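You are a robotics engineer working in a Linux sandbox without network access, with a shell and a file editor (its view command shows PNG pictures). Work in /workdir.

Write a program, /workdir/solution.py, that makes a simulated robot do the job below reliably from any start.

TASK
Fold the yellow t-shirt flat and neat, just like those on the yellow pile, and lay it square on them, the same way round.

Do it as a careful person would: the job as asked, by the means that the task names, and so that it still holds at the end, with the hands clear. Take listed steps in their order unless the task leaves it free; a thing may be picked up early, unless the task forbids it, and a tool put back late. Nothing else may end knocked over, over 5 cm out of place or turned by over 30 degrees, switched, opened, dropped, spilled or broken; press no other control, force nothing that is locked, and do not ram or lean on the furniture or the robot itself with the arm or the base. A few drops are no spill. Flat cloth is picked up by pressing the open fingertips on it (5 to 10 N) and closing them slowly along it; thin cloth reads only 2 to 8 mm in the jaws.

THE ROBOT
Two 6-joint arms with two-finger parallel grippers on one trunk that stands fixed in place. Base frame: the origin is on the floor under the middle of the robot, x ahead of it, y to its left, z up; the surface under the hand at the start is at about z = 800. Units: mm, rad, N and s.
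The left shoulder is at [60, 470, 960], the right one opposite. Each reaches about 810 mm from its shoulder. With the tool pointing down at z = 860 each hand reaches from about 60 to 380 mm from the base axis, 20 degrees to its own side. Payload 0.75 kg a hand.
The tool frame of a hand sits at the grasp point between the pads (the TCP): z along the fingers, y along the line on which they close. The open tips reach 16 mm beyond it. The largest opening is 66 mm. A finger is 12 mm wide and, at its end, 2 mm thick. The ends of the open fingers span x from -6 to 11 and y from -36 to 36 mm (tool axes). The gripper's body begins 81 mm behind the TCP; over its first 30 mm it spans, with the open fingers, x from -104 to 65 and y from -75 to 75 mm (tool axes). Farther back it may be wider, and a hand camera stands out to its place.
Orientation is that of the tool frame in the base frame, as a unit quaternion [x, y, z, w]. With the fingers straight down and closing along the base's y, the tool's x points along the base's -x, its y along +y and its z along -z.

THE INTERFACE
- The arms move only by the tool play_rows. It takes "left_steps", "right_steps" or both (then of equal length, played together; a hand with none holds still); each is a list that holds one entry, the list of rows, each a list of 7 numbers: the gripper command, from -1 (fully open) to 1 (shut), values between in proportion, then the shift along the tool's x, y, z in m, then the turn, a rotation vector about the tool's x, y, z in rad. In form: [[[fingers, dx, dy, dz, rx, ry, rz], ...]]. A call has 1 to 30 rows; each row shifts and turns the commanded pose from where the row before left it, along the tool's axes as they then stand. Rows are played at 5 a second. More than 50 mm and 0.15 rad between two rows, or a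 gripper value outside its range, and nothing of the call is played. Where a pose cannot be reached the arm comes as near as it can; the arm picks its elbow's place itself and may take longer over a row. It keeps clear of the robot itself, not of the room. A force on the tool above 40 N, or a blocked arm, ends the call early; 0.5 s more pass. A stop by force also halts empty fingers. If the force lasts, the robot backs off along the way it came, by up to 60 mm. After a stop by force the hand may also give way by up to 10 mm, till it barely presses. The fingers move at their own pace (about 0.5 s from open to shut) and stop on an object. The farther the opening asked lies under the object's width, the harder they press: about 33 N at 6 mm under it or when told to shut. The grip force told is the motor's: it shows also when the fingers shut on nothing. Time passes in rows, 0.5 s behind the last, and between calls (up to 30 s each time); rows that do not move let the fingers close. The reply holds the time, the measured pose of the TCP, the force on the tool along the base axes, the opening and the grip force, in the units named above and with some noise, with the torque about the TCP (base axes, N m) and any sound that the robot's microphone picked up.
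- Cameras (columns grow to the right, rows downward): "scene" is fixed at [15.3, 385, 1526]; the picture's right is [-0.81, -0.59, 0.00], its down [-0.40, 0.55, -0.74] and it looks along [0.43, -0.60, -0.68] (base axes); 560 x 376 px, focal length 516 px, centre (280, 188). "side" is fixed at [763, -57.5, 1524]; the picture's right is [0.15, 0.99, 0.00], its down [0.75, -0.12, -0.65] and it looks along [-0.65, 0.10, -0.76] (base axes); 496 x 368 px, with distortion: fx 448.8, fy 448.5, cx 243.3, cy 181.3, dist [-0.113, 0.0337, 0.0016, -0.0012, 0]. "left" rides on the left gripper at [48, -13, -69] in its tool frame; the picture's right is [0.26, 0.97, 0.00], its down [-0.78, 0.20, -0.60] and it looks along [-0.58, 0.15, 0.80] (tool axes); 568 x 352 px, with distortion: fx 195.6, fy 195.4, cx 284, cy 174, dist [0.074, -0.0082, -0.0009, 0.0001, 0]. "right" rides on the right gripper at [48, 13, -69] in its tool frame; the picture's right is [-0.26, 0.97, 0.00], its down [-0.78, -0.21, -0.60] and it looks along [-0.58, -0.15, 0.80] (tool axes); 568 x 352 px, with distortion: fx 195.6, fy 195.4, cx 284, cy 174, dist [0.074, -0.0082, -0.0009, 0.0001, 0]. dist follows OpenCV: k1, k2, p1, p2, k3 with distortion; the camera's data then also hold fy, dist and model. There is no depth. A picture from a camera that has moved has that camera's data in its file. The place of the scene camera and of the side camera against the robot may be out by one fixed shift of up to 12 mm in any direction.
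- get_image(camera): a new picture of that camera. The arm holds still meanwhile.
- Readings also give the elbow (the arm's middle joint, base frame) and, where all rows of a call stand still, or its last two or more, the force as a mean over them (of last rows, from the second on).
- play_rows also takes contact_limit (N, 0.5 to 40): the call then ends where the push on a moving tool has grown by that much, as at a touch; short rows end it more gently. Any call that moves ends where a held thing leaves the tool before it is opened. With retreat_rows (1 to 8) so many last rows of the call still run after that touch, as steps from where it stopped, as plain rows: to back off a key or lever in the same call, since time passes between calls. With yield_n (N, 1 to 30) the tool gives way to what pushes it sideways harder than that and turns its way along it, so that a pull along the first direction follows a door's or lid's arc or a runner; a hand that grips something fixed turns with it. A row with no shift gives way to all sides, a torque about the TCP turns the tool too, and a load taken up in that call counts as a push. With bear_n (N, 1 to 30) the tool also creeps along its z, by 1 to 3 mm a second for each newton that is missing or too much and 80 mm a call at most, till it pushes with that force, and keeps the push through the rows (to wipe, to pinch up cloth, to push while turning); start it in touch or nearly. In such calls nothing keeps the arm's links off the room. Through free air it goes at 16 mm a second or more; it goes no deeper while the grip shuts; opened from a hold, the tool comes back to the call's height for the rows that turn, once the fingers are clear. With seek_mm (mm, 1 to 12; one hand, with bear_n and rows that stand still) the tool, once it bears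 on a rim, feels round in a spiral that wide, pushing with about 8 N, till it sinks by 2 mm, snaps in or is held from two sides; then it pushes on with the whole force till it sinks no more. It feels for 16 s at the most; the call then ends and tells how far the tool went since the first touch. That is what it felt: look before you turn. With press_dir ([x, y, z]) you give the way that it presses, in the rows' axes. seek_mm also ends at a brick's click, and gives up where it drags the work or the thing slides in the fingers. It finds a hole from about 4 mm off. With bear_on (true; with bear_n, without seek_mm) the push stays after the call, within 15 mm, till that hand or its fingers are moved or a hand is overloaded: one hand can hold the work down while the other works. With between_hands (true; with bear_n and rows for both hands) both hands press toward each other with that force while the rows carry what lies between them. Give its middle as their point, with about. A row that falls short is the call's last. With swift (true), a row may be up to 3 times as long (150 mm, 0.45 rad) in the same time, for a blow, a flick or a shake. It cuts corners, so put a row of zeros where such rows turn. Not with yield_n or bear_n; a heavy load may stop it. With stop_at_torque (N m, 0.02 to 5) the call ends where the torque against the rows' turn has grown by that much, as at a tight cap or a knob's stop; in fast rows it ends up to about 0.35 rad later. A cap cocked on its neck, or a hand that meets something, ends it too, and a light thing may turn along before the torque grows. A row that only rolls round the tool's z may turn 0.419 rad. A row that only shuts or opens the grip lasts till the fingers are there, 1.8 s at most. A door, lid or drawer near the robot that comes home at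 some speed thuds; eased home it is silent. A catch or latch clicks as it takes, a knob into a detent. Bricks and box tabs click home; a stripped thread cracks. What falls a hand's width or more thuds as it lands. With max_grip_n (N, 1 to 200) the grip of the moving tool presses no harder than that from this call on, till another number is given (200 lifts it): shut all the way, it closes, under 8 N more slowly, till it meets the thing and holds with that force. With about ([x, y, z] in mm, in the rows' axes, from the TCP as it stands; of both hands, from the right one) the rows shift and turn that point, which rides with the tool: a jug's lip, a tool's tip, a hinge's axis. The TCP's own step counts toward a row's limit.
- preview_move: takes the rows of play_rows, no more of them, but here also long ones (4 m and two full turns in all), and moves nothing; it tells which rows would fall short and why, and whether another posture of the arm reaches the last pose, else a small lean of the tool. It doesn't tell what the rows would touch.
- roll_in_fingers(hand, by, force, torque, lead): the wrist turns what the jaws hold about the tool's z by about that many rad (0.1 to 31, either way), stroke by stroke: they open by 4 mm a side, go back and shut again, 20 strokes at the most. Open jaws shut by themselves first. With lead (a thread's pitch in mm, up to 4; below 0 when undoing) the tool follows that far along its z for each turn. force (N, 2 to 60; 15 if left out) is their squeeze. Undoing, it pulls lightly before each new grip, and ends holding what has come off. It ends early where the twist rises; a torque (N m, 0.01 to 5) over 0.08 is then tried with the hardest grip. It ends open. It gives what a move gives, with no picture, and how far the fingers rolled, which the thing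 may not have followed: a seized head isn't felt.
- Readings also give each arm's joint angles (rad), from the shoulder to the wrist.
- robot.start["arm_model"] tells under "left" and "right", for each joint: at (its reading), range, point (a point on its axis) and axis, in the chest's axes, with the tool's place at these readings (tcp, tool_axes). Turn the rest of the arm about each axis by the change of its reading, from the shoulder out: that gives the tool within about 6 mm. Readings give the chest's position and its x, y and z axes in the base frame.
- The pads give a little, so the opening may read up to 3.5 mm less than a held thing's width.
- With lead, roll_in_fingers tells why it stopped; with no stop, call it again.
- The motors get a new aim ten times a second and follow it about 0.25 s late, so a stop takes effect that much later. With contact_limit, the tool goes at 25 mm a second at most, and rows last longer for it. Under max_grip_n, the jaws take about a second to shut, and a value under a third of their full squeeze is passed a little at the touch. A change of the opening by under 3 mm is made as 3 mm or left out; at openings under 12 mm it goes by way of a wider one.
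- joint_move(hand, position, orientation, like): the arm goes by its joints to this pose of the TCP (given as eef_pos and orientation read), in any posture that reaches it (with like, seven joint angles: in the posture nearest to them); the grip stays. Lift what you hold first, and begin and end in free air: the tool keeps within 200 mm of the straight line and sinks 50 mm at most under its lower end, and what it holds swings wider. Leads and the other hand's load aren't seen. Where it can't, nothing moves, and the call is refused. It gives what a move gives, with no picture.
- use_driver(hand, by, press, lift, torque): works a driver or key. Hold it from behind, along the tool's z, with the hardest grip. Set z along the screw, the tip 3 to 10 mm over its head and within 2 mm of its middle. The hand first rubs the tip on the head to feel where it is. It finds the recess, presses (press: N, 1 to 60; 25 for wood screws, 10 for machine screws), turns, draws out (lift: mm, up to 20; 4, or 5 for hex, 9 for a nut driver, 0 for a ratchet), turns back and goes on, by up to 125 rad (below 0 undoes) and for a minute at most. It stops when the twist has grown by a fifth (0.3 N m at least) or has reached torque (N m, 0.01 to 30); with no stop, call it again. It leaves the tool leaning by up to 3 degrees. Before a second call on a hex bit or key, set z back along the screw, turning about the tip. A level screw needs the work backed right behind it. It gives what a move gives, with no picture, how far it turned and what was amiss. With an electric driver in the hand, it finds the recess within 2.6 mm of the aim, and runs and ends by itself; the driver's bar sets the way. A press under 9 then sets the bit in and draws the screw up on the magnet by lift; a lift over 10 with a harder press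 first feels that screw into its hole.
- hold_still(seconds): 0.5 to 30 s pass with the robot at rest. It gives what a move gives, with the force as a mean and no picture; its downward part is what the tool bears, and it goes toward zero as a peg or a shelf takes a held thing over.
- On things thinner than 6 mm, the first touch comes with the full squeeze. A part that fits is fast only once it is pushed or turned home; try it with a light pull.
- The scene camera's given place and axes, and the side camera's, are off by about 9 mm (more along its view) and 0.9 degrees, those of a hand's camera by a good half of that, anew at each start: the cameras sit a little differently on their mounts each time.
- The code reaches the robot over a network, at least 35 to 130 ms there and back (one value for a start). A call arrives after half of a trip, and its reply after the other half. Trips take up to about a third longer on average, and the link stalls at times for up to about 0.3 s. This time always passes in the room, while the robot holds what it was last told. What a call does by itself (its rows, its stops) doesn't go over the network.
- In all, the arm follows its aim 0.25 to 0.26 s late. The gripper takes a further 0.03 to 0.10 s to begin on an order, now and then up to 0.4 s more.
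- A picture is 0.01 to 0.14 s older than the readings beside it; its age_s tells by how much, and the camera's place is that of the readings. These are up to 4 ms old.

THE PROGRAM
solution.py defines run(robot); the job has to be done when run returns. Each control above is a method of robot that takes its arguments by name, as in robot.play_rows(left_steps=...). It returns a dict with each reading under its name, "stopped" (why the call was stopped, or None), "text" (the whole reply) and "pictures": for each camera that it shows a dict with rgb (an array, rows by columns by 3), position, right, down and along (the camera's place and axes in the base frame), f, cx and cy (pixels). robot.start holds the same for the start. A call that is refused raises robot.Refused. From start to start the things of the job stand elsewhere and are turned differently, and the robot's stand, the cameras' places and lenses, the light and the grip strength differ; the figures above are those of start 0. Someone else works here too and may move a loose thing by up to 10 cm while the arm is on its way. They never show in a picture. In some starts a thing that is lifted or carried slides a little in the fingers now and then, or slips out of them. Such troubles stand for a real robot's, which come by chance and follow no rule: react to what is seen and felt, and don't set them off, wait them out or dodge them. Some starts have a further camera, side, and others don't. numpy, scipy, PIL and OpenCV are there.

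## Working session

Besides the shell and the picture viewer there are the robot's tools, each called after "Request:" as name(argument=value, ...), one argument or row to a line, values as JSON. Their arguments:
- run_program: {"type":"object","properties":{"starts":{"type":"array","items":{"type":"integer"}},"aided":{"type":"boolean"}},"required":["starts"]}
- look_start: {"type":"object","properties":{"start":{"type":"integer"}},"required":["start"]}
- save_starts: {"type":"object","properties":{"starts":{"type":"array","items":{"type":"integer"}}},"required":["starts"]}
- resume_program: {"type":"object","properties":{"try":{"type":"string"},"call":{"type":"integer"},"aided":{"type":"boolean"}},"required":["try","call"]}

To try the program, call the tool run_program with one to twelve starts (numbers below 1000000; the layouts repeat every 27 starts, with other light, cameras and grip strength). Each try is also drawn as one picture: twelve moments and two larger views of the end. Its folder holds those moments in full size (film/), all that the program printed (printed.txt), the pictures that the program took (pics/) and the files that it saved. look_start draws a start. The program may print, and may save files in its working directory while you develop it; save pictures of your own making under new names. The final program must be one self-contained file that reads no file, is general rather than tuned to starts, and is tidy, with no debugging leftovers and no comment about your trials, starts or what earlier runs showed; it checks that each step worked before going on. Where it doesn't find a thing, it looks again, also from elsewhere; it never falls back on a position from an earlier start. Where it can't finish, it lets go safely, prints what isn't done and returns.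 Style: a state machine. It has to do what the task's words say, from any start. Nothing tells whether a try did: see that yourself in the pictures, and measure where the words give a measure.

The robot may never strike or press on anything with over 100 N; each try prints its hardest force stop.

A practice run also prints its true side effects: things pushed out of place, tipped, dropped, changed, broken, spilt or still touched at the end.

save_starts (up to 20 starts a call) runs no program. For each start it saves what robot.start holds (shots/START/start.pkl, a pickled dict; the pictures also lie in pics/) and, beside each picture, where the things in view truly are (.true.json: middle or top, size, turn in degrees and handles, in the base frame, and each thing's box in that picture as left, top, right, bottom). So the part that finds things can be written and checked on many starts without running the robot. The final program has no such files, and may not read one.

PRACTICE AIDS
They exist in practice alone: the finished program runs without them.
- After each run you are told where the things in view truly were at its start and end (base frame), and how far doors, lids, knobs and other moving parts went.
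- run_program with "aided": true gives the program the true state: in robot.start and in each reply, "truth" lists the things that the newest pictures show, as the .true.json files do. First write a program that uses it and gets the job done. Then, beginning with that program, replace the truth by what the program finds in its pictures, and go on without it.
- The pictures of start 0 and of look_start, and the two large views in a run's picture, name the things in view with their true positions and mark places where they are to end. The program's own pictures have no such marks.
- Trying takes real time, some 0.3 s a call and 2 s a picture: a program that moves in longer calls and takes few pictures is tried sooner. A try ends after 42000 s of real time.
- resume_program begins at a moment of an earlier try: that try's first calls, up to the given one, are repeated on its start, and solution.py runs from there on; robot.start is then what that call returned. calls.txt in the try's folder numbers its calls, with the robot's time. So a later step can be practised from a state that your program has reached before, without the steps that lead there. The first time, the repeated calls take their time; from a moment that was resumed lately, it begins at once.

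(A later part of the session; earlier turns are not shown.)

Request:
run_program(
  starts=[110,112,114,115,119,122,127,133],
  aided=true,
)

```text
start 110: the program ran to its end; ended at 267 s after 203 calls; force stops 0; side effects: none; picture: runs/036_start110/film.png
truly, at the start (base frame, mm): yellow t-shirt middle [487.0, -161.0, 832.0], its own corners (two of the hem, then the upper outer ends) [[478.0, -101.0, 801.0], [514.0, -160.0, 801.0], [456.0, -263.0, 804.0], [446.0, -181.0, 801.0]], the middle of its top edge [452.0, -169.0, 859.0], 18% lying open
truly, at the end (base frame, mm): yellow t-shirt middle [580.0, -41.0, 808.0], its own corners (two of the hem, then the upper outer ends) [[557.0, 54.0, 805.0], [747.0, 179.0, 821.0], [723.0, -122.0, 826.0], [316.0, -136.0, 807.0]], the middle of its top edge [579.0, -239.0, 802.0], 66% lying open
truly, parts that move: staple gun lever turns from 0 (shut) to 22 (open) degrees: -0 at the start, -0 to -0 on the way, -0 at the end; hair dryer switch turns from -12 (shut) to 12 (open) degrees: -12 at the start, -12 to -12 on the way, -12 at the end
13 calibrate | 32 pick_up | 35 trail | 47 take_tail | 57 spread | 59 assess | 65 cross | 77 spread | 79 assess | 97 lay_flat | 100 assess | 117 lay_flat | 122 assess | 138 lay_flat | 144 assess | 161 lay_flat | 166 assess | 182 lay_flat | 187 assess | 204 lay_flat | 209 assess | 217 pick_up | 221 trail | 232 take_tail | 244 spread | 246 assess | 264 lay_flat | 267 assess | dev stop

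start 112: the program ran to its end; ended at 264 s after 177 calls; force stops 0; side effects: none; picture: runs/036_start112/film.png
truly, at the start (base frame, mm): yellow t-shirt middle [487.0, -84.0, 832.0], its own corners (two of the hem, then the upper outer ends) [[464.0, -27.0, 801.0], [513.0, -76.0, 801.0], [482.0, -190.0, 804.0], [453.0, -113.0, 801.0]], the middle of its top edge [455.0, -100.0, 859.0], 18% lying open; folded yellow t-shirt middle [490.0, -560.0, 840.0], turned -74.0 degrees; folded yellow t-shirt middle [492.0, -562.0, 819.0], turned -76.0 degrees; shirt board middle [491.0, -567.0, 804.0], turned -75.0 degrees
truly, at the end (base frame, mm): yellow t-shirt middle [460.0, -560.0, 864.0], its own corners (two of the hem, then the upper outer ends) [[556.0, -489.0, 865.0], [590.0, -604.0, 861.0], [493.0, -531.0, 858.0], [452.0, -566.0, 855.0]], the middle of its top edge [560.0, -560.0, 857.0], 29% lying open; folded yellow t-shirt middle [464.0, -568.0, 840.0], turned -74.0 degrees; unstapled canvas middle [420.0, 500.0, 810.0], turned 90.0 degrees; folded yellow t-shirt middle [467.0, -569.0, 819.0], turned -77.0 degrees; shirt board middle [465.0, -574.0, 804.0], turned -76.0 degrees
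truly, parts that move: staple gun lever turns from 0 (shut) to 22 (open) degrees: -0 at the start, -0 to -0 on the way, -0 at the end; hair dryer switch turns from -12 (shut) to 12 (open) degrees: -12 at the start, -12 to -12 on the way, -12 at the end; sharpener button slides from 0 (shut) to 4 (open) mm: -0 at the start, -0 to -0 on the way, -0 at the end; shavings tray slides from 0 (shut) to 55 (open) mm: 0 at the start, 0 to 0 on the way, 0 at the end
14 calibrate | 34 pick_up | 37 trail | 49 take_tail | 60 spread | 62 assess | 69 cross | 81 spread | 83 assess | 102 lay_flat | 104 assess | 124 lay_flat | 129 assess | 141 fold_near | 146 check_strip | 163 fold_half | 167 check_pack | 202 fetch_pile | 230 stack | 239 inspect | The shirt lies folded on the pile.
264 put_back |

start 114: the program ran to its end; ended at 247 s after 175 calls; force stops 0; side effects: none; picture: runs/036_start114/film.png
truly, at the start (base frame, mm): yellow t-shirt middle [474.0, -53.0, 832.0], its own corners (two of the hem, then the upper outer ends) [[478.0, 8.0, 801.0], [501.0, -57.0, 801.0], [423.0, -146.0, 804.0], [430.0, -64.0, 801.0]], the middle of its top edge [438.0, -53.0, 859.0], 18% lying open
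truly, at the end (base frame, mm): yellow t-shirt middle [487.0, -462.0, 862.0], its own corners (two of the hem, then the upper outer ends) [[593.0, -377.0, 861.0], [621.0, -484.0, 868.0], [514.0, -433.0, 866.0], [466.0, -481.0, 856.0]], the middle of its top edge [587.0, -464.0, 863.0], 29% lying open; folded yellow t-shirt middle [499.0, -468.0, 840.0], turned -83.0 degrees; folded yellow t-shirt middle [501.0, -471.0, 819.0], turned -86.0 degrees; unstapled canvas middle [420.0, 600.0, 810.0], turned 90.0 degrees; shirt board middle [498.0, -474.0, 804.0], turned -84.0 degrees
truly, parts that move: staple gun lever turns from 0 (shut) to 22 (open) degrees: -0 at the start, -0 to -0 on the way, -0 at the end; hair dryer switch turns from -12 (shut) to 12 (open) degrees: -12 at the start, -12 to -12 on the way, -12 at the end; shavings tray slides from 0 (shut) to 55 (open) mm: 0 at the start, 0 to 0 on the way, 0 at the end; sharpener button slides from 0 (shut) to 4 (open) mm: -0 at the start, -0 to -0 on the way, -0 at the end
13 calibrate | 33 pick_up | 36 trail | 48 take_tail | 59 spread | 64 assess | 82 lay_flat | 86 assess | 104 lay_flat | 109 assess | 121 fold_near | 125 check_strip | 141 fold_half | 146 check_pack | 180 fetch_pile | 208 stack | 217 inspect | The shirt lies folded on the pile.
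247 put_back |

start 115: the program ran to its end; ended at 281 s after 194 calls; force stops 0; side effects: none; picture: runs/036_start115/film.png
truly, at the start (base frame, mm): yellow t-shirt middle [483.0, -59.0, 832.0], its own corners (two of the hem, then the upper outer ends) [[473.0, 1.0, 801.0], [510.0, -58.0, 801.0], [453.0, -162.0, 804.0], [442.0, -80.0, 801.0]], the middle of its top edge [447.0, -68.0, 859.0], 18% lying open; unstapled canvas middle [420.0, 500.0, 810.0], turned 90.0 degrees
truly, at the end (base frame, mm): yellow t-shirt middle [551.0, -72.0, 809.0], its own corners (two of the hem, then the upper outer ends) [[631.0, 217.0, 808.0], [449.0, 87.0, 802.0], [468.0, -264.0, 803.0], [413.0, -35.0, 805.0]], the middle of its top edge [571.0, -258.0, 822.0], 50% lying open
truly, parts that move: staple gun lever turns from 0 (shut) to 22 (open) degrees: -0 at the start, -0 to -0 on the way, -0 at the end; hair dryer switch turns from -12 (shut) to 12 (open) degrees: -12 at the start, -12 to -12 on the way, -12 at the end
13 calibrate | 32 pick_up | 35 trail | 46 take_tail | 57 spread | 59 assess | 65 pick_up | 68 trail | 74 take_tail | 77 trail | 88 take_tail | 94 trail | 106 take_tail | 118 spread | 120 assess | 127 pick_up | 131 trail | 143 take_tail | 149 trail | 160 take_tail | 172 spread | 174 assess | 181 pick_up | 184 trail | 195 take_tail | 201 trail | 213 take_tail | 225 spread | 227 assess | 234 pick_up | 237 trail | 249 take_tail | 256 trail | 267 take_tail | 279 spread | 281 assess | dev stop

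start 119: the program ran to its end; ended at 261 s after 175 calls; force stops 0; side effects: none; picture: runs/036_start119/film.png
truly, at the start (base frame, mm): yellow t-shirt middle [498.0, -142.0, 832.0], its own corners (two of the hem, then the upper outer ends) [[456.0, -98.0, 801.0], [519.0, -126.0, 801.0], [532.0, -244.0, 804.0], [476.0, -182.0, 801.0]], the middle of its top edge [474.0, -169.0, 859.0], 18% lying open
truly, at the end (base frame, mm): yellow t-shirt middle [462.0, -605.0, 865.0], its own corners (two of the hem, then the upper outer ends) [[534.0, -553.0, 869.0], [578.0, -662.0, 869.0], [496.0, -557.0, 870.0], [479.0, -618.0, 855.0]], the middle of its top edge [575.0, -638.0, 862.0], 28% lying open; unstapled canvas middle [420.0, 450.0, 810.0], turned 90.0 degrees; folded yellow t-shirt middle [477.0, -613.0, 840.0], turned -96.0 degrees; folded yellow t-shirt middle [474.0, -627.0, 819.0], turned -99.0 degrees; shirt board middle [476.0, -620.0, 804.0], turned -98.0 degrees
truly, parts that move: staple gun lever turns from 0 (shut) to 22 (open) degrees: -0 at the start, -0 to -0 on the way, -0 at the end; hair dryer switch turns from -12 (shut) to 12 (open) degrees: -12 at the start, -12 to -12 on the way, -12 at the end; shavings tray slides from 0 (shut) to 55 (open) mm: 0 at the start, 0 to 0 on the way, 0 at the end
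14 calibrate | 34 pick_up | 37 trail | 49 take_tail | 60 spread | 62 assess | 68 cross | 80 spread | 82 assess | 100 lay_flat | 103 assess | 122 lay_flat | 127 assess | 139 fold_near | 144 check_strip | 161 fold_half | 165 check_pack | 200 fetch_pile | 227 stack | 237 inspect | The shirt lies folded on the pile.
261 put_back |

start 122: the program ran to its end; ended at 273 s after 203 calls; force stops 0; side effects: none; picture: runs/036_start122/film.png
truly, at the start (base frame, mm): yellow t-shirt middle [519.0, -148.0, 832.0], its own corners (two of the hem, then the upper outer ends) [[493.0, -93.0, 801.0], [545.0, -139.0, 801.0], [520.0, -255.0, 804.0], [486.0, -180.0, 801.0]], the middle of its top edge [488.0, -166.0, 859.0], 18% lying open
truly, at the end (base frame, mm): yellow t-shirt middle [555.0, -37.0, 805.0], its own corners (two of the hem, then the upper outer ends) [[654.0, 209.0, 808.0], [391.0, 212.0, 813.0], [299.0, -163.0, 804.0], [678.0, -153.0, 829.0]], the middle of its top edge [576.0, -244.0, 802.0], 88% lying open; unstapled canvas middle [420.0, 500.0, 810.0], turned 90.0 degrees; staple gun lever middle [625.0, 527.0, 937.0], turned to -0.0 degrees (shut 0.0, open 22.0)
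truly, parts that move: staple gun lever turns from 0 (shut) to 22 (open) degrees: -0 at the start, -0 to -0 on the way, -0 at the end; hair dryer switch turns from -12 (shut) to 12 (open) degrees: -12 at the start, -12 to -12 on the way, -12 at the end
14 calibrate | 34 pick_up | 38 trail | 50 take_tail | 61 spread | 66 assess | 73 cross | 85 spread | 90 assess | 108 lay_flat | 113 assess | 131 lay_flat | 136 assess | 149 fold_near | 154 check_strip | 171 fold_half | 176 check_pack | 181 assess | 198 pick_up | 201 trail | 214 take_tail | 220 trail | 233 take_tail | 245 spread | 250 assess | 267 lay_flat | 273 assess | dev stop

start 127: the program ran to its end; ended at 264 s after 183 calls; force stops 0; side effects: none; picture: runs/036_start127/film.png
truly, at the start (base frame, mm): yellow t-shirt middle [493.0, -216.0, 832.0], its own corners (two of the hem, then the upper outer ends) [[485.0, -155.0, 801.0], [520.0, -215.0, 801.0], [462.0, -318.0, 804.0], [452.0, -236.0, 801.0]], the middle of its top edge [458.0, -223.0, 859.0], 18% lying open
truly, at the end (base frame, mm): yellow t-shirt middle [574.0, -68.0, 807.0], its own corners (two of the hem, then the upper outer ends) [[450.0, -63.0, 804.0], [607.0, -334.0, 817.0], [415.0, -223.0, 801.0], [675.0, 216.0, 802.0]], the middle of its top edge [456.0, 41.0, 802.0], 58% lying open; unstapled canvas middle [470.0, 450.0, 810.0], turned 90.0 degrees; staple gun lever middle [675.0, 478.0, 937.0], turned to -0.0 degrees (shut 0.0, open 22.0)
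truly, parts that move: staple gun lever turns from 0 (shut) to 22 (open) degrees: -0 at the start, -0 to -0 on the way, -0 at the end; hair dryer switch turns from -12 (shut) to 12 (open) degrees: -12 at the start, -12 to -12 on the way, -12 at the end
13 calibrate | 32 pick_up | 36 trail | 48 take_tail | 58 spread | 60 assess | 66 cross | 78 spread | 80 assess | 95 pick_up | 98 trail | 110 take_tail | 116 trail | 128 take_tail | 137 spread | 142 assess | 149 pick_up | 152 trail | 163 take_tail | 170 trail | 181 take_tail | 193 spread | 198 assess | 214 pick_up | 218 trail | 230 take_tail | 236 trail | 248 take_tail | 259 spread | 264 assess | dev stop

start 133: the program ran to its end; ended at 318 s after 218 calls; force stops 0; side effects: none; picture: runs/036_start133/film.png
truly, at the start (base frame, mm): yellow t-shirt middle [472.0, -148.0, 832.0], its own corners (two of the hem, then the upper outer ends) [[441.0, -95.0, 801.0], [496.0, -136.0, 801.0], [482.0, -254.0, 804.0], [442.0, -182.0, 801.0]], the middle of its top edge [442.0, -168.0, 859.0], 18% lying open
truly, at the end (base frame, mm): yellow t-shirt middle [488.0, -560.0, 865.0], its own corners (two of the hem, then the upper outer ends) [[572.0, -491.0, 872.0], [619.0, -593.0, 861.0], [522.0, -533.0, 866.0], [491.0, -578.0, 858.0]], the middle of its top edge [591.0, -564.0, 857.0], 28% lying open; folded yellow t-shirt middle [511.0, -561.0, 840.0], turned -90.0 degrees; unstapled canvas middle [420.0, 500.0, 810.0], turned 90.0 degrees; folded yellow t-shirt middle [508.0, -570.0, 819.0], turned -93.0 degrees; shirt board middle [509.0, -567.0, 804.0], turned -91.0 degrees; staple gun lever middle [625.0, 527.0, 937.0], turned to -0.0 degrees (shut 0.0, open 22.0)
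truly, parts that move: staple gun lever turns from 0 (shut) to 22 (open) degrees: -0 at the start, -0 to -0 on the way, -0 at the end; hair dryer switch turns from -12 (shut) to 12 (open) degrees: -12 at the start, -12 to -12 on the way, -12 at the end; shavings tray slides from 0 (shut) to 55 (open) mm: 0 at the start, 0 to 0 on the way, 0 at the end; sharpener button slides from 0 (shut) to 4 (open) mm: -0 at the start, -0 to -0 on the way, -0 at the end
14 calibrate | 34 pick_up | 37 trail | 49 take_tail | 59 spread | 64 assess | 70 cross | 82 spread | 87 assess | 105 lay_flat | 110 assess | 128 lay_flat | 133 assess | 151 lay_flat | 156 assess | 174 lay_flat | 179 assess | 192 fold_near | 197 check_strip | 213 fold_half | 218 check_pack | 254 fetch_pile | 283 stack | 292 inspect | The shirt lies folded on the pile.
318 put_back |
```

```bash
cd /workdir; export OMP_NUM_THREADS=1; cat tools/fz.py tools/seq.py; python3 tools/fz.py 036 112 114 119 133
```

```text
"""fz.py RUNS [starts]: final stack, each inspect view rectified, with the pile's true outline"""
exec(open('/workdir/tools/st.py').read().split("if __name__")[0])
ims=[];lab=[]
for R in sys.argv[1].split(','):
  for d in runs(R):
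    if len(sys.argv)>2 and d.split('start')[-1] not in sys.argv[2].split(','): continue
    F=last_views(d,'inspect')
    if not F: continue
    C=calib(d); V=[C.correct(load(f)) for f in F]
    T=[t for f in F for t in pickle.load(open(f,'rb'))['rep'].get('truth',[]) if 'folded' in t['name'] and t['centre'][2]>830]
    c=np.array(T[-1]['centre'][:2]) if T else np.array([400,-180.]); G=Grid(c[0]-170,c[0]+170,c[1]-160,c[1]+160,0.62)
    for v in V[-3:]:
        im=photo([v],G,865); ticks(im,G); marks(im,G,F[-1])
        if T:
            B=Box(c,direction(T[-1]['yaw']+90),244,215); P=np.array([B.point(a*122,b*107.5) for a,b in((1,1),(1,-1),(-1,-1),(-1,1))])
            cv2.polylines(im,[np.rint(G.pixel(P)).astype(np.int32)],True,(255,0,0),1)
        ims.append(im); lab.append(d.split('/')[-1].replace('start',''))
sheet(ims,3,'/workdir/view/a.png',lab)
"""seq.py RUN starts|all states [res] [box]: ortho photos of each group of views made in these states"""
exec(open('/workdir/tools/st.py').read().split("if __name__")[0])
def groups(d,states):
    out=[]; last=None
    for f in sorted(glob.glob(d+'/v*.pkl')):
        st=os.path.basename(f)[5:].rsplit('_',1)[0]; t=pickle.load(open(f,'rb'))['rep']['time_s']
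        if last is None or st!=last[0] or t-last[1]>5: out.append((st,[]))
        out[-1][1].append(f); last=st,t
    return [g for g in out if g[0] in states]
if __name__=='__main__':
    res=float(sys.argv[4]) if len(sys.argv)>4 else 2.; box=eval(sys.argv[5]) if len(sys.argv)>5 else (240,760,-380,320); G=Grid(*box,res); ims=[]; lab=[]
    for d in runs(sys.argv[1]):
        if sys.argv[2]!='all' and d.split('start')[1].split('_')[0] not in sys.argv[2].split(','): continue
        C=calib(d)
        for st,F in groups(d,sys.argv[3].split(',')):
            V=[C.correct(load(f)) for f in F]; im=photo(V,G); ticks(im,G)
            for p in Sight(V,G).patches()[:1]: draw(im,G,p.outline)
            marks(im,G,F[-1]); ims.append(im); lab.append(d.split('/')[-1].replace('start','')+' '+st)
    sheet(ims,int(1800/G.shape[1]),'/workdir/view/a.png',lab)
```

View /workdir/view/a.png

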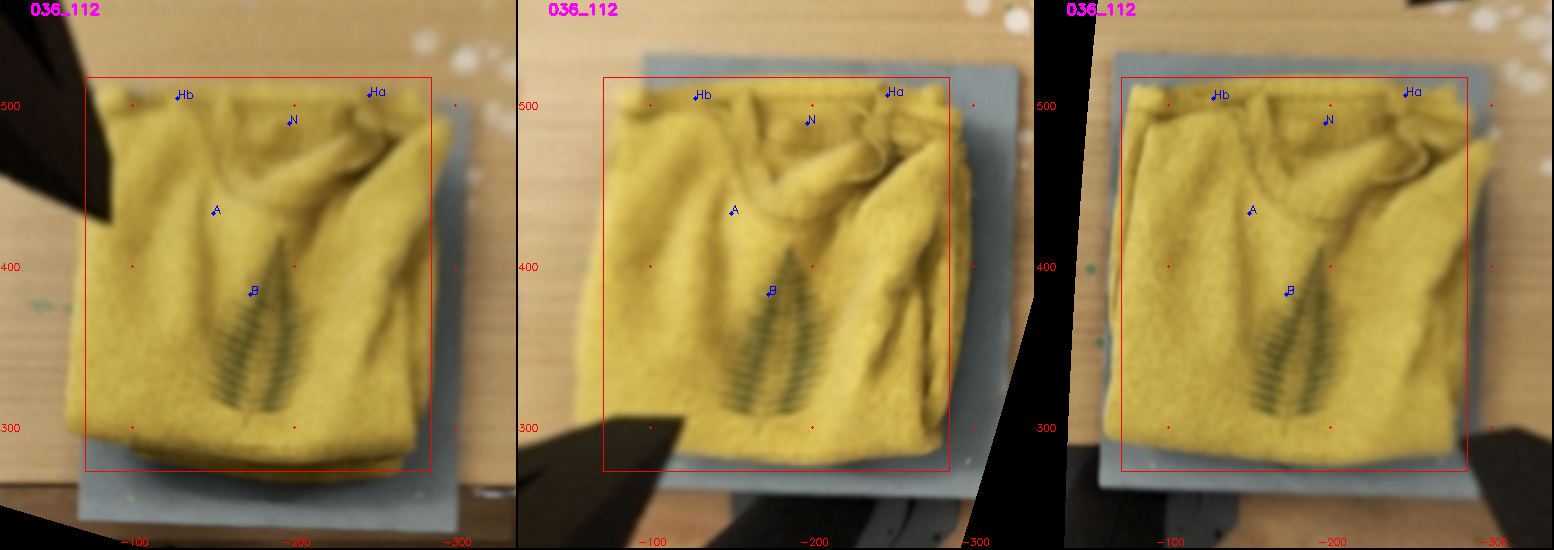

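```bash
cd /workdir; export OMP_NUM_THREADS=1; for d in runs/036_*; do echo $d $(grep -o "wall=[0-9]*" $d/log.txt | tail -1) $(stat -c %y $d/log.txt | cut -c12-19) $(stat -c %y $d/v001* | cut -c12-19); done; grep -h "inspect" runs/036_*/log.txt | cut -c1-330; python3 tools/fz.py 036 114,119,133
```

```text
runs/036_start110 wall=6987 07:02:38 05:06:15
runs/036_start112 wall=6473 06:54:04 05:06:16
runs/036_start114 wall=6181 06:49:13 05:06:16
runs/036_start115 wall=7414 07:10:30 05:07:00
runs/036_start119 wall=6385 06:52:32 05:06:13
runs/036_start122 wall=6646 06:57:48 05:07:06
runs/036_start127 wall=7343 07:08:34 05:06:15
runs/036_start133 wall=7126 07:04:58 05:06:16
== inspect call 159 t 230.2
   inspect 19 [-33.9   0.3] 0.084 Box(centre=array([ 393.8, -184.4]), along=array([ 1., -0.]), length=np.float64(230.7096062124519), width=np.float64(210.66390830850315)) Box(centre=array([ 400.4, -177.2]), along=array([ 1. , -0.1]), length=np.float64(246.20338018193848), width=np.float64(229.67089609063777))
== inspect call 153 t 207.7
   inspect 24 [-54.9 -20. ] 0.07 Box(centre=array([ 393.8, -182.1]), along=array([1. , 0.1]), length=np.float64(232.52541152728872), width=np.float64(211.74493721117838)) Box(centre=array([ 393.3, -174.3]), along=array([1. , 0.1]), length=np.float64(243.18532272932285), width=np.float64(241.76318611953894))
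== inspect call 159 t 227.4
   inspect 26 [-53.7  -1.3] 0.066 Box(centre=array([ 393.5, -190.1]), along=array([1. , 0.1]), length=np.float64(231.8852709097535), width=np.float64(210.8652633769605)) Box(centre=array([ 386.4, -177.8]), along=array([1. , 0.1]), length=np.float64(242.65153303516587), width=np.float64(238.03554012636906))
== inspect call 202 t 283.1
   inspect 16 [-54.  -9.] 0.071 Box(centre=array([ 408. , -197.6]), along=array([ 1., -0.]), length=np.float64(232.0), width=np.float64(206.0)) Box(centre=array([ 401. , -193.6]), along=array([ 1., -0.]), length=np.float64(238.0), width=np.float64(230.0))
```

View /workdir/view/a.png

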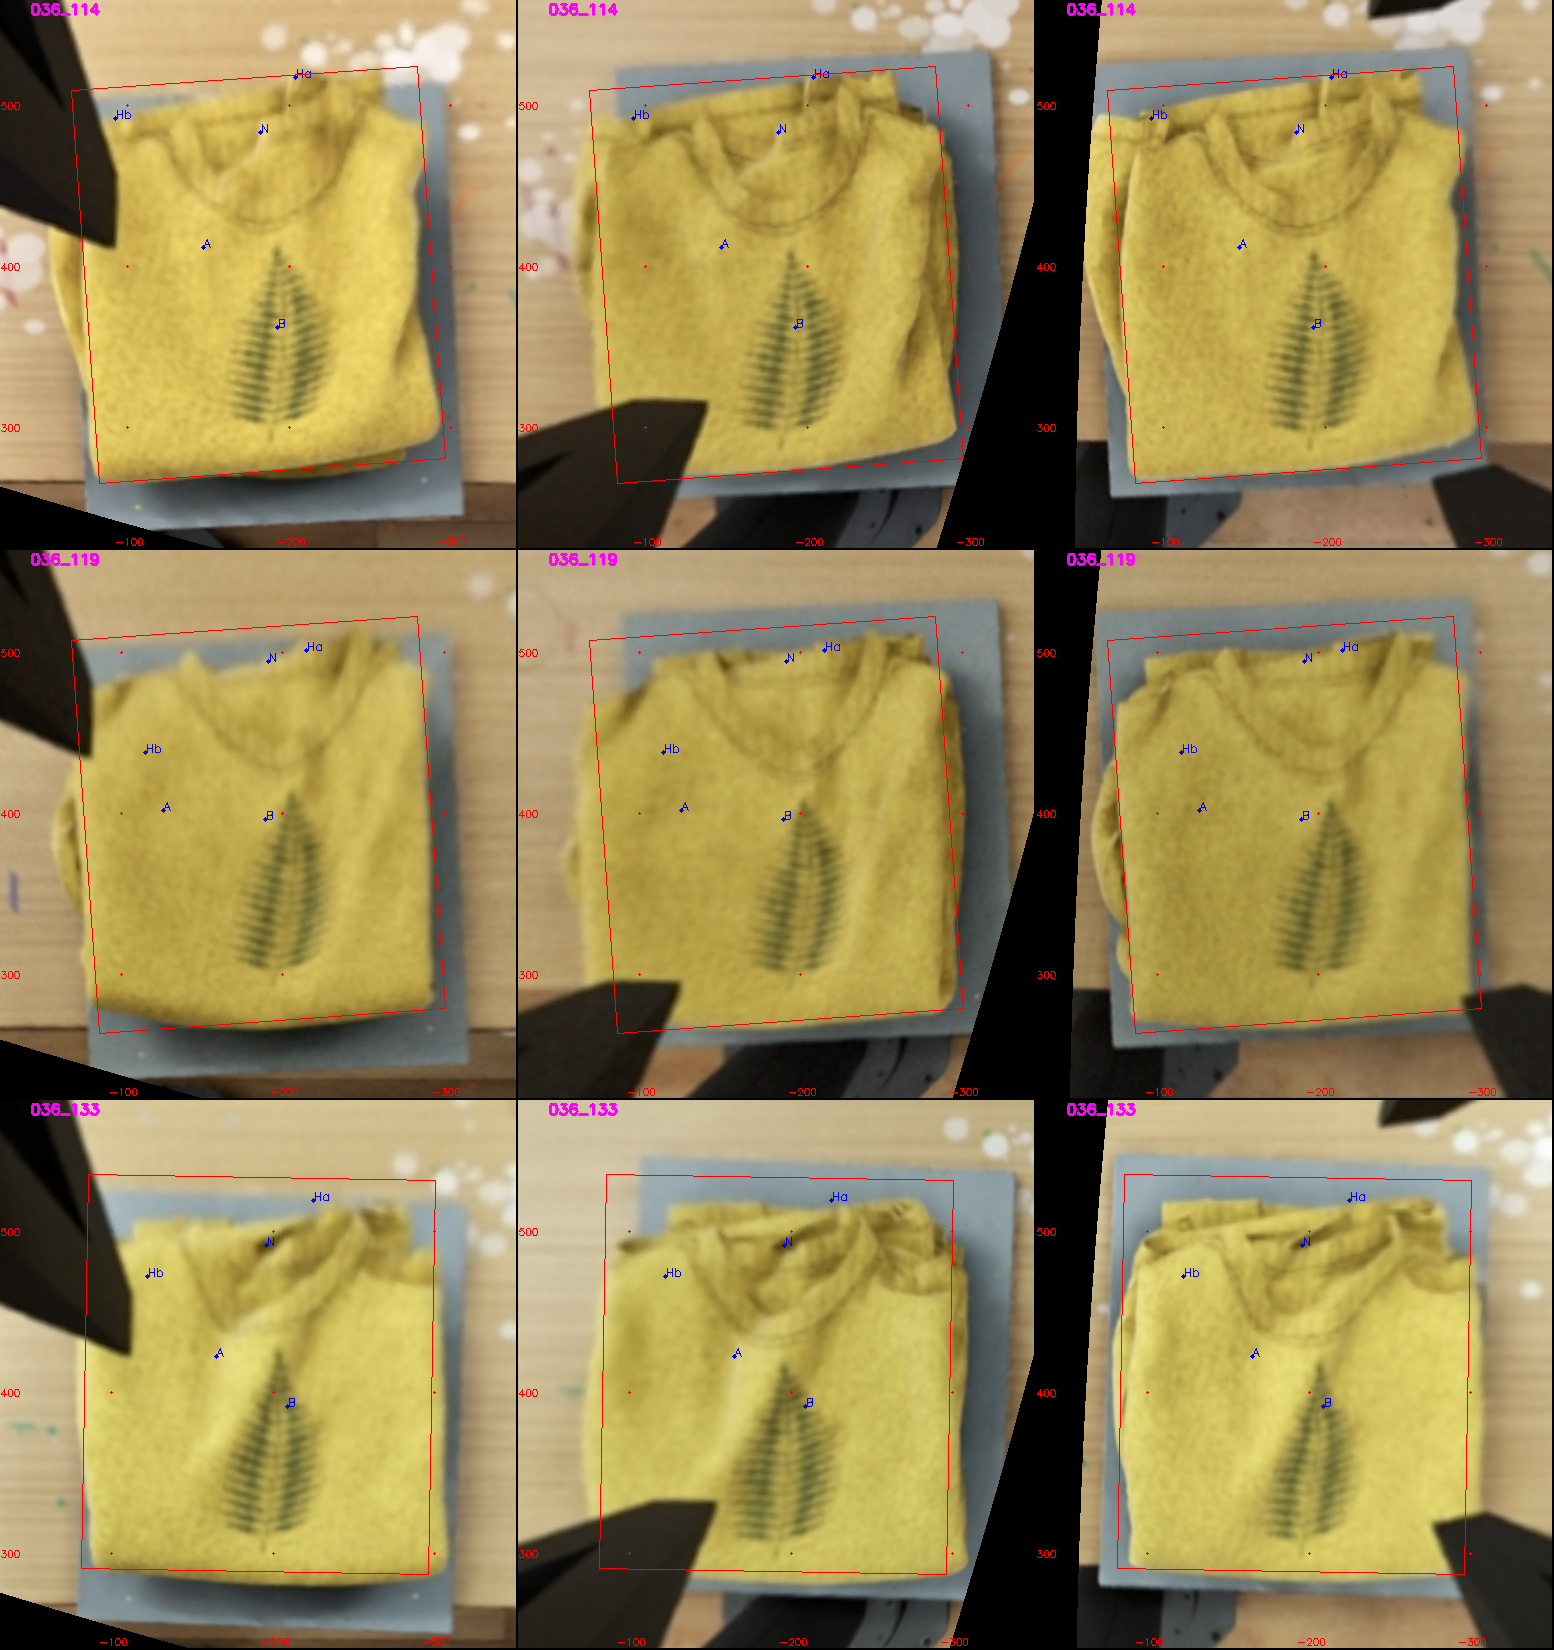

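```bash
cd /workdir; export OMP_NUM_THREADS=1; grep -E "^==|side |smooth|square|TROUBLE" runs/036_start110/log.txt | cut -c1-150 | head -70; python3 tools/seq.py 036 110 assess 1.75 "(240,780,-380,320)"
```

```text
== calibrate call 0 t 0.0
== pick_up call 18 t 12.8
== trail call 27 t 32.0
== take_tail call 29 t 35.4
== spread call 38 t 46.8
== assess call 43 t 56.6
== cross call 46 t 58.7
== spread call 49 t 64.8
== assess call 56 t 76.7
   side [  5.3 -47.4  12.6]
== lay_flat call 59 t 78.7
== assess call 71 t 97.1
   side [  4.8  -9.2 108.4]
== lay_flat call 74 t 99.5
== assess call 86 t 117.4
   side [ 3.9 -4.3 29.3]
   smooth [  3.9   5.7  74.8  77.5   6.4 207.7 257.6  54.2  22.4 428.9]
== lay_flat call 92 t 122.2
== assess call 104 t 138.5
   side [ 4.1 -5.3 62.8]
== lay_flat call 110 t 143.6
== assess call 122 t 160.7
   side [ 3.  -1.7 16.2]
   smooth [  3.    2.6  15.2  86.5   1.5 260.4 282.4  16.5   9.2 468. ]
== lay_flat call 128 t 165.6
== assess call 140 t 181.9
   side [ 3.6 -2.3 68.5]
== lay_flat call 146 t 186.9
== assess call 158 t 204.0
== pick_up call 164 t 208.8
== trail call 167 t 216.9
== take_tail call 169 t 220.9
== spread call 178 t 232.0
== assess call 185 t 243.9
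   side [  5.9 -50.8  33.1]
== lay_flat call 188 t 246.0
== assess call 200 t 264.4
== pick_up call 203 t 266.9
```

View /workdir/view/a.png

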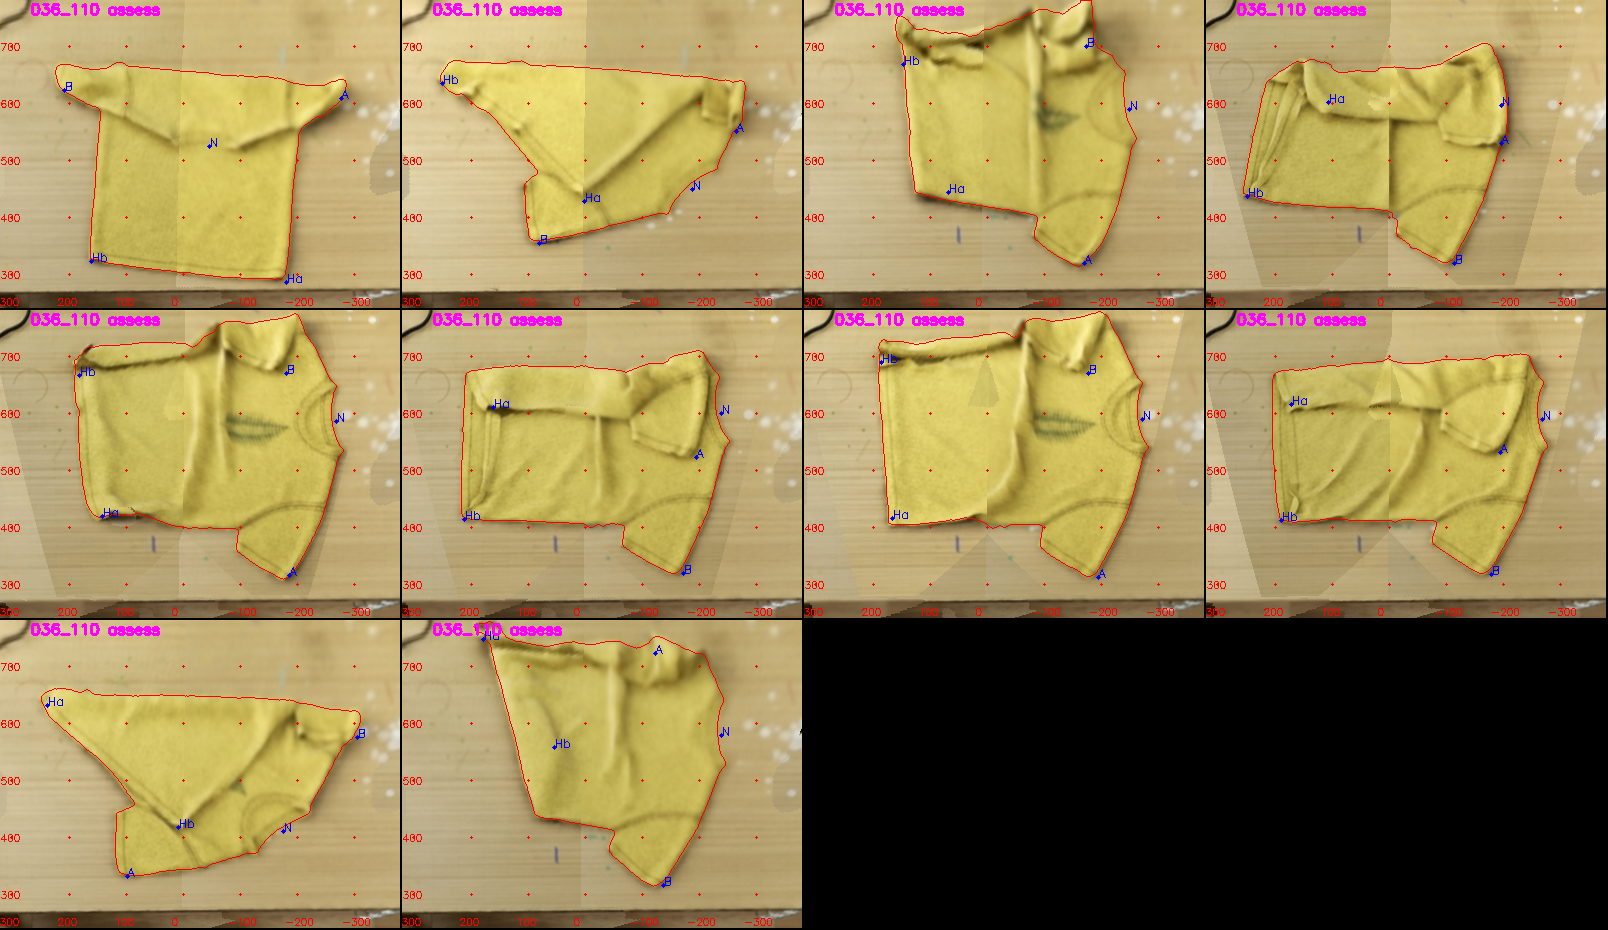

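```bash
cd /workdir; export OMP_NUM_THREADS=1; grep -E "smooth|square" runs/036_*/log.txt | cut -c1-150; python3 tools/seq.py 036 115,127 assess 1.75 "(240,780,-380,320)"
```

```text
runs/036_start110/log.txt:   smooth [  3.9   5.7  74.8  77.5   6.4 207.7 257.6  54.2  22.4 428.9]
runs/036_start110/log.txt:   smooth [  3.    2.6  15.2  86.5   1.5 260.4 282.4  16.5   9.2 468. ]
runs/036_start112/log.txt:   smooth [  2.5   2.9   6.5 107.5   1.  278.3 292.4  16.5   3.9 478. ]
runs/036_start112/log.txt:   square [435.2 -74.7] [  2.1 475.2 231.   90. ]
runs/036_start112/log.txt:   square [446.7 112. ] [ -4.5 263.6 232.2  87.3]
runs/036_start114/log.txt:   smooth [  2.2   3.2   9.9 113.5   1.5 270.4 292.   21.6   8.8 478. ]
runs/036_start114/log.txt:   square [436. -81.] [  0.  482.  224.   91.6]
runs/036_start114/log.txt:   square [446. 113.] [  0.  250.  236.   90.2]
runs/036_start119/log.txt:   smooth [  2.4   2.1   8.3  89.5   1.2 275.4 282.4  16.    7.8 480. ]
runs/036_start119/log.txt:   square [444. -75.] [  0.  470.  228.   86.7]
runs/036_start119/log.txt:   square [440.5 111.3] [ -1.1 252.4 222.6  87.8]
runs/036_start122/log.txt:   smooth [  2.7   1.6   8.6 101.5   1.2 280.6 287.1  14.8   9.5 473. ]
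runs/036_start122/log.txt:   square [437.7 -79.4] [  1.3 478.9 223.1  90.3]
runs/036_start122/log.txt:   square [458. 112.] [  0.  244.  260.   83.3]
runs/036_start133/log.txt:   smooth [  6.9  17.3 194.  131.5   6.8 174.4 256.8  59.7  44.9 428.8]
runs/036_start133/log.txt:   smooth [  2.6   1.1   9.  119.5   1.1 282.1 298.8  21.    3.9 483.7]
runs/036_start133/log.txt:   square [442. -80.] [  0.  476.  232.   88.7]
runs/036_start133/log.txt:   square [438.  102.3] [  1.7 246.1 230.2  91.7]
```

View /workdir/view/a.png

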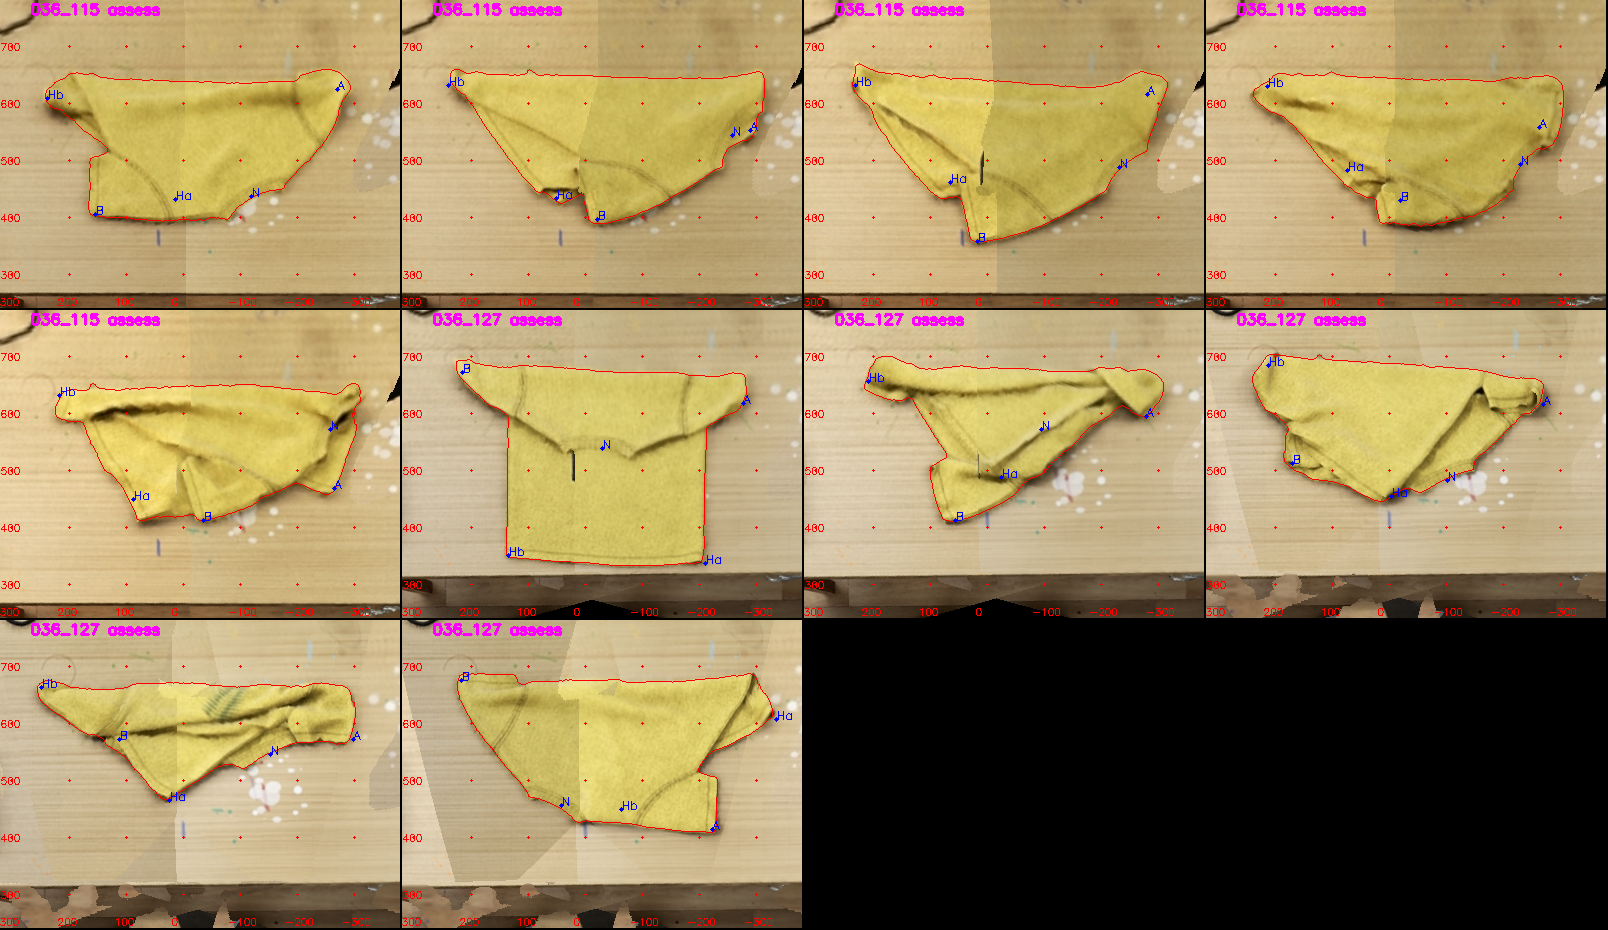

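```bash
cd /workdir; export OMP_NUM_THREADS=1; python3 tools/seq.py 036 122,133 assess,check_strip,check_pack 1.9 "(240,780,-360,320)"
```

```text
(no output)
```

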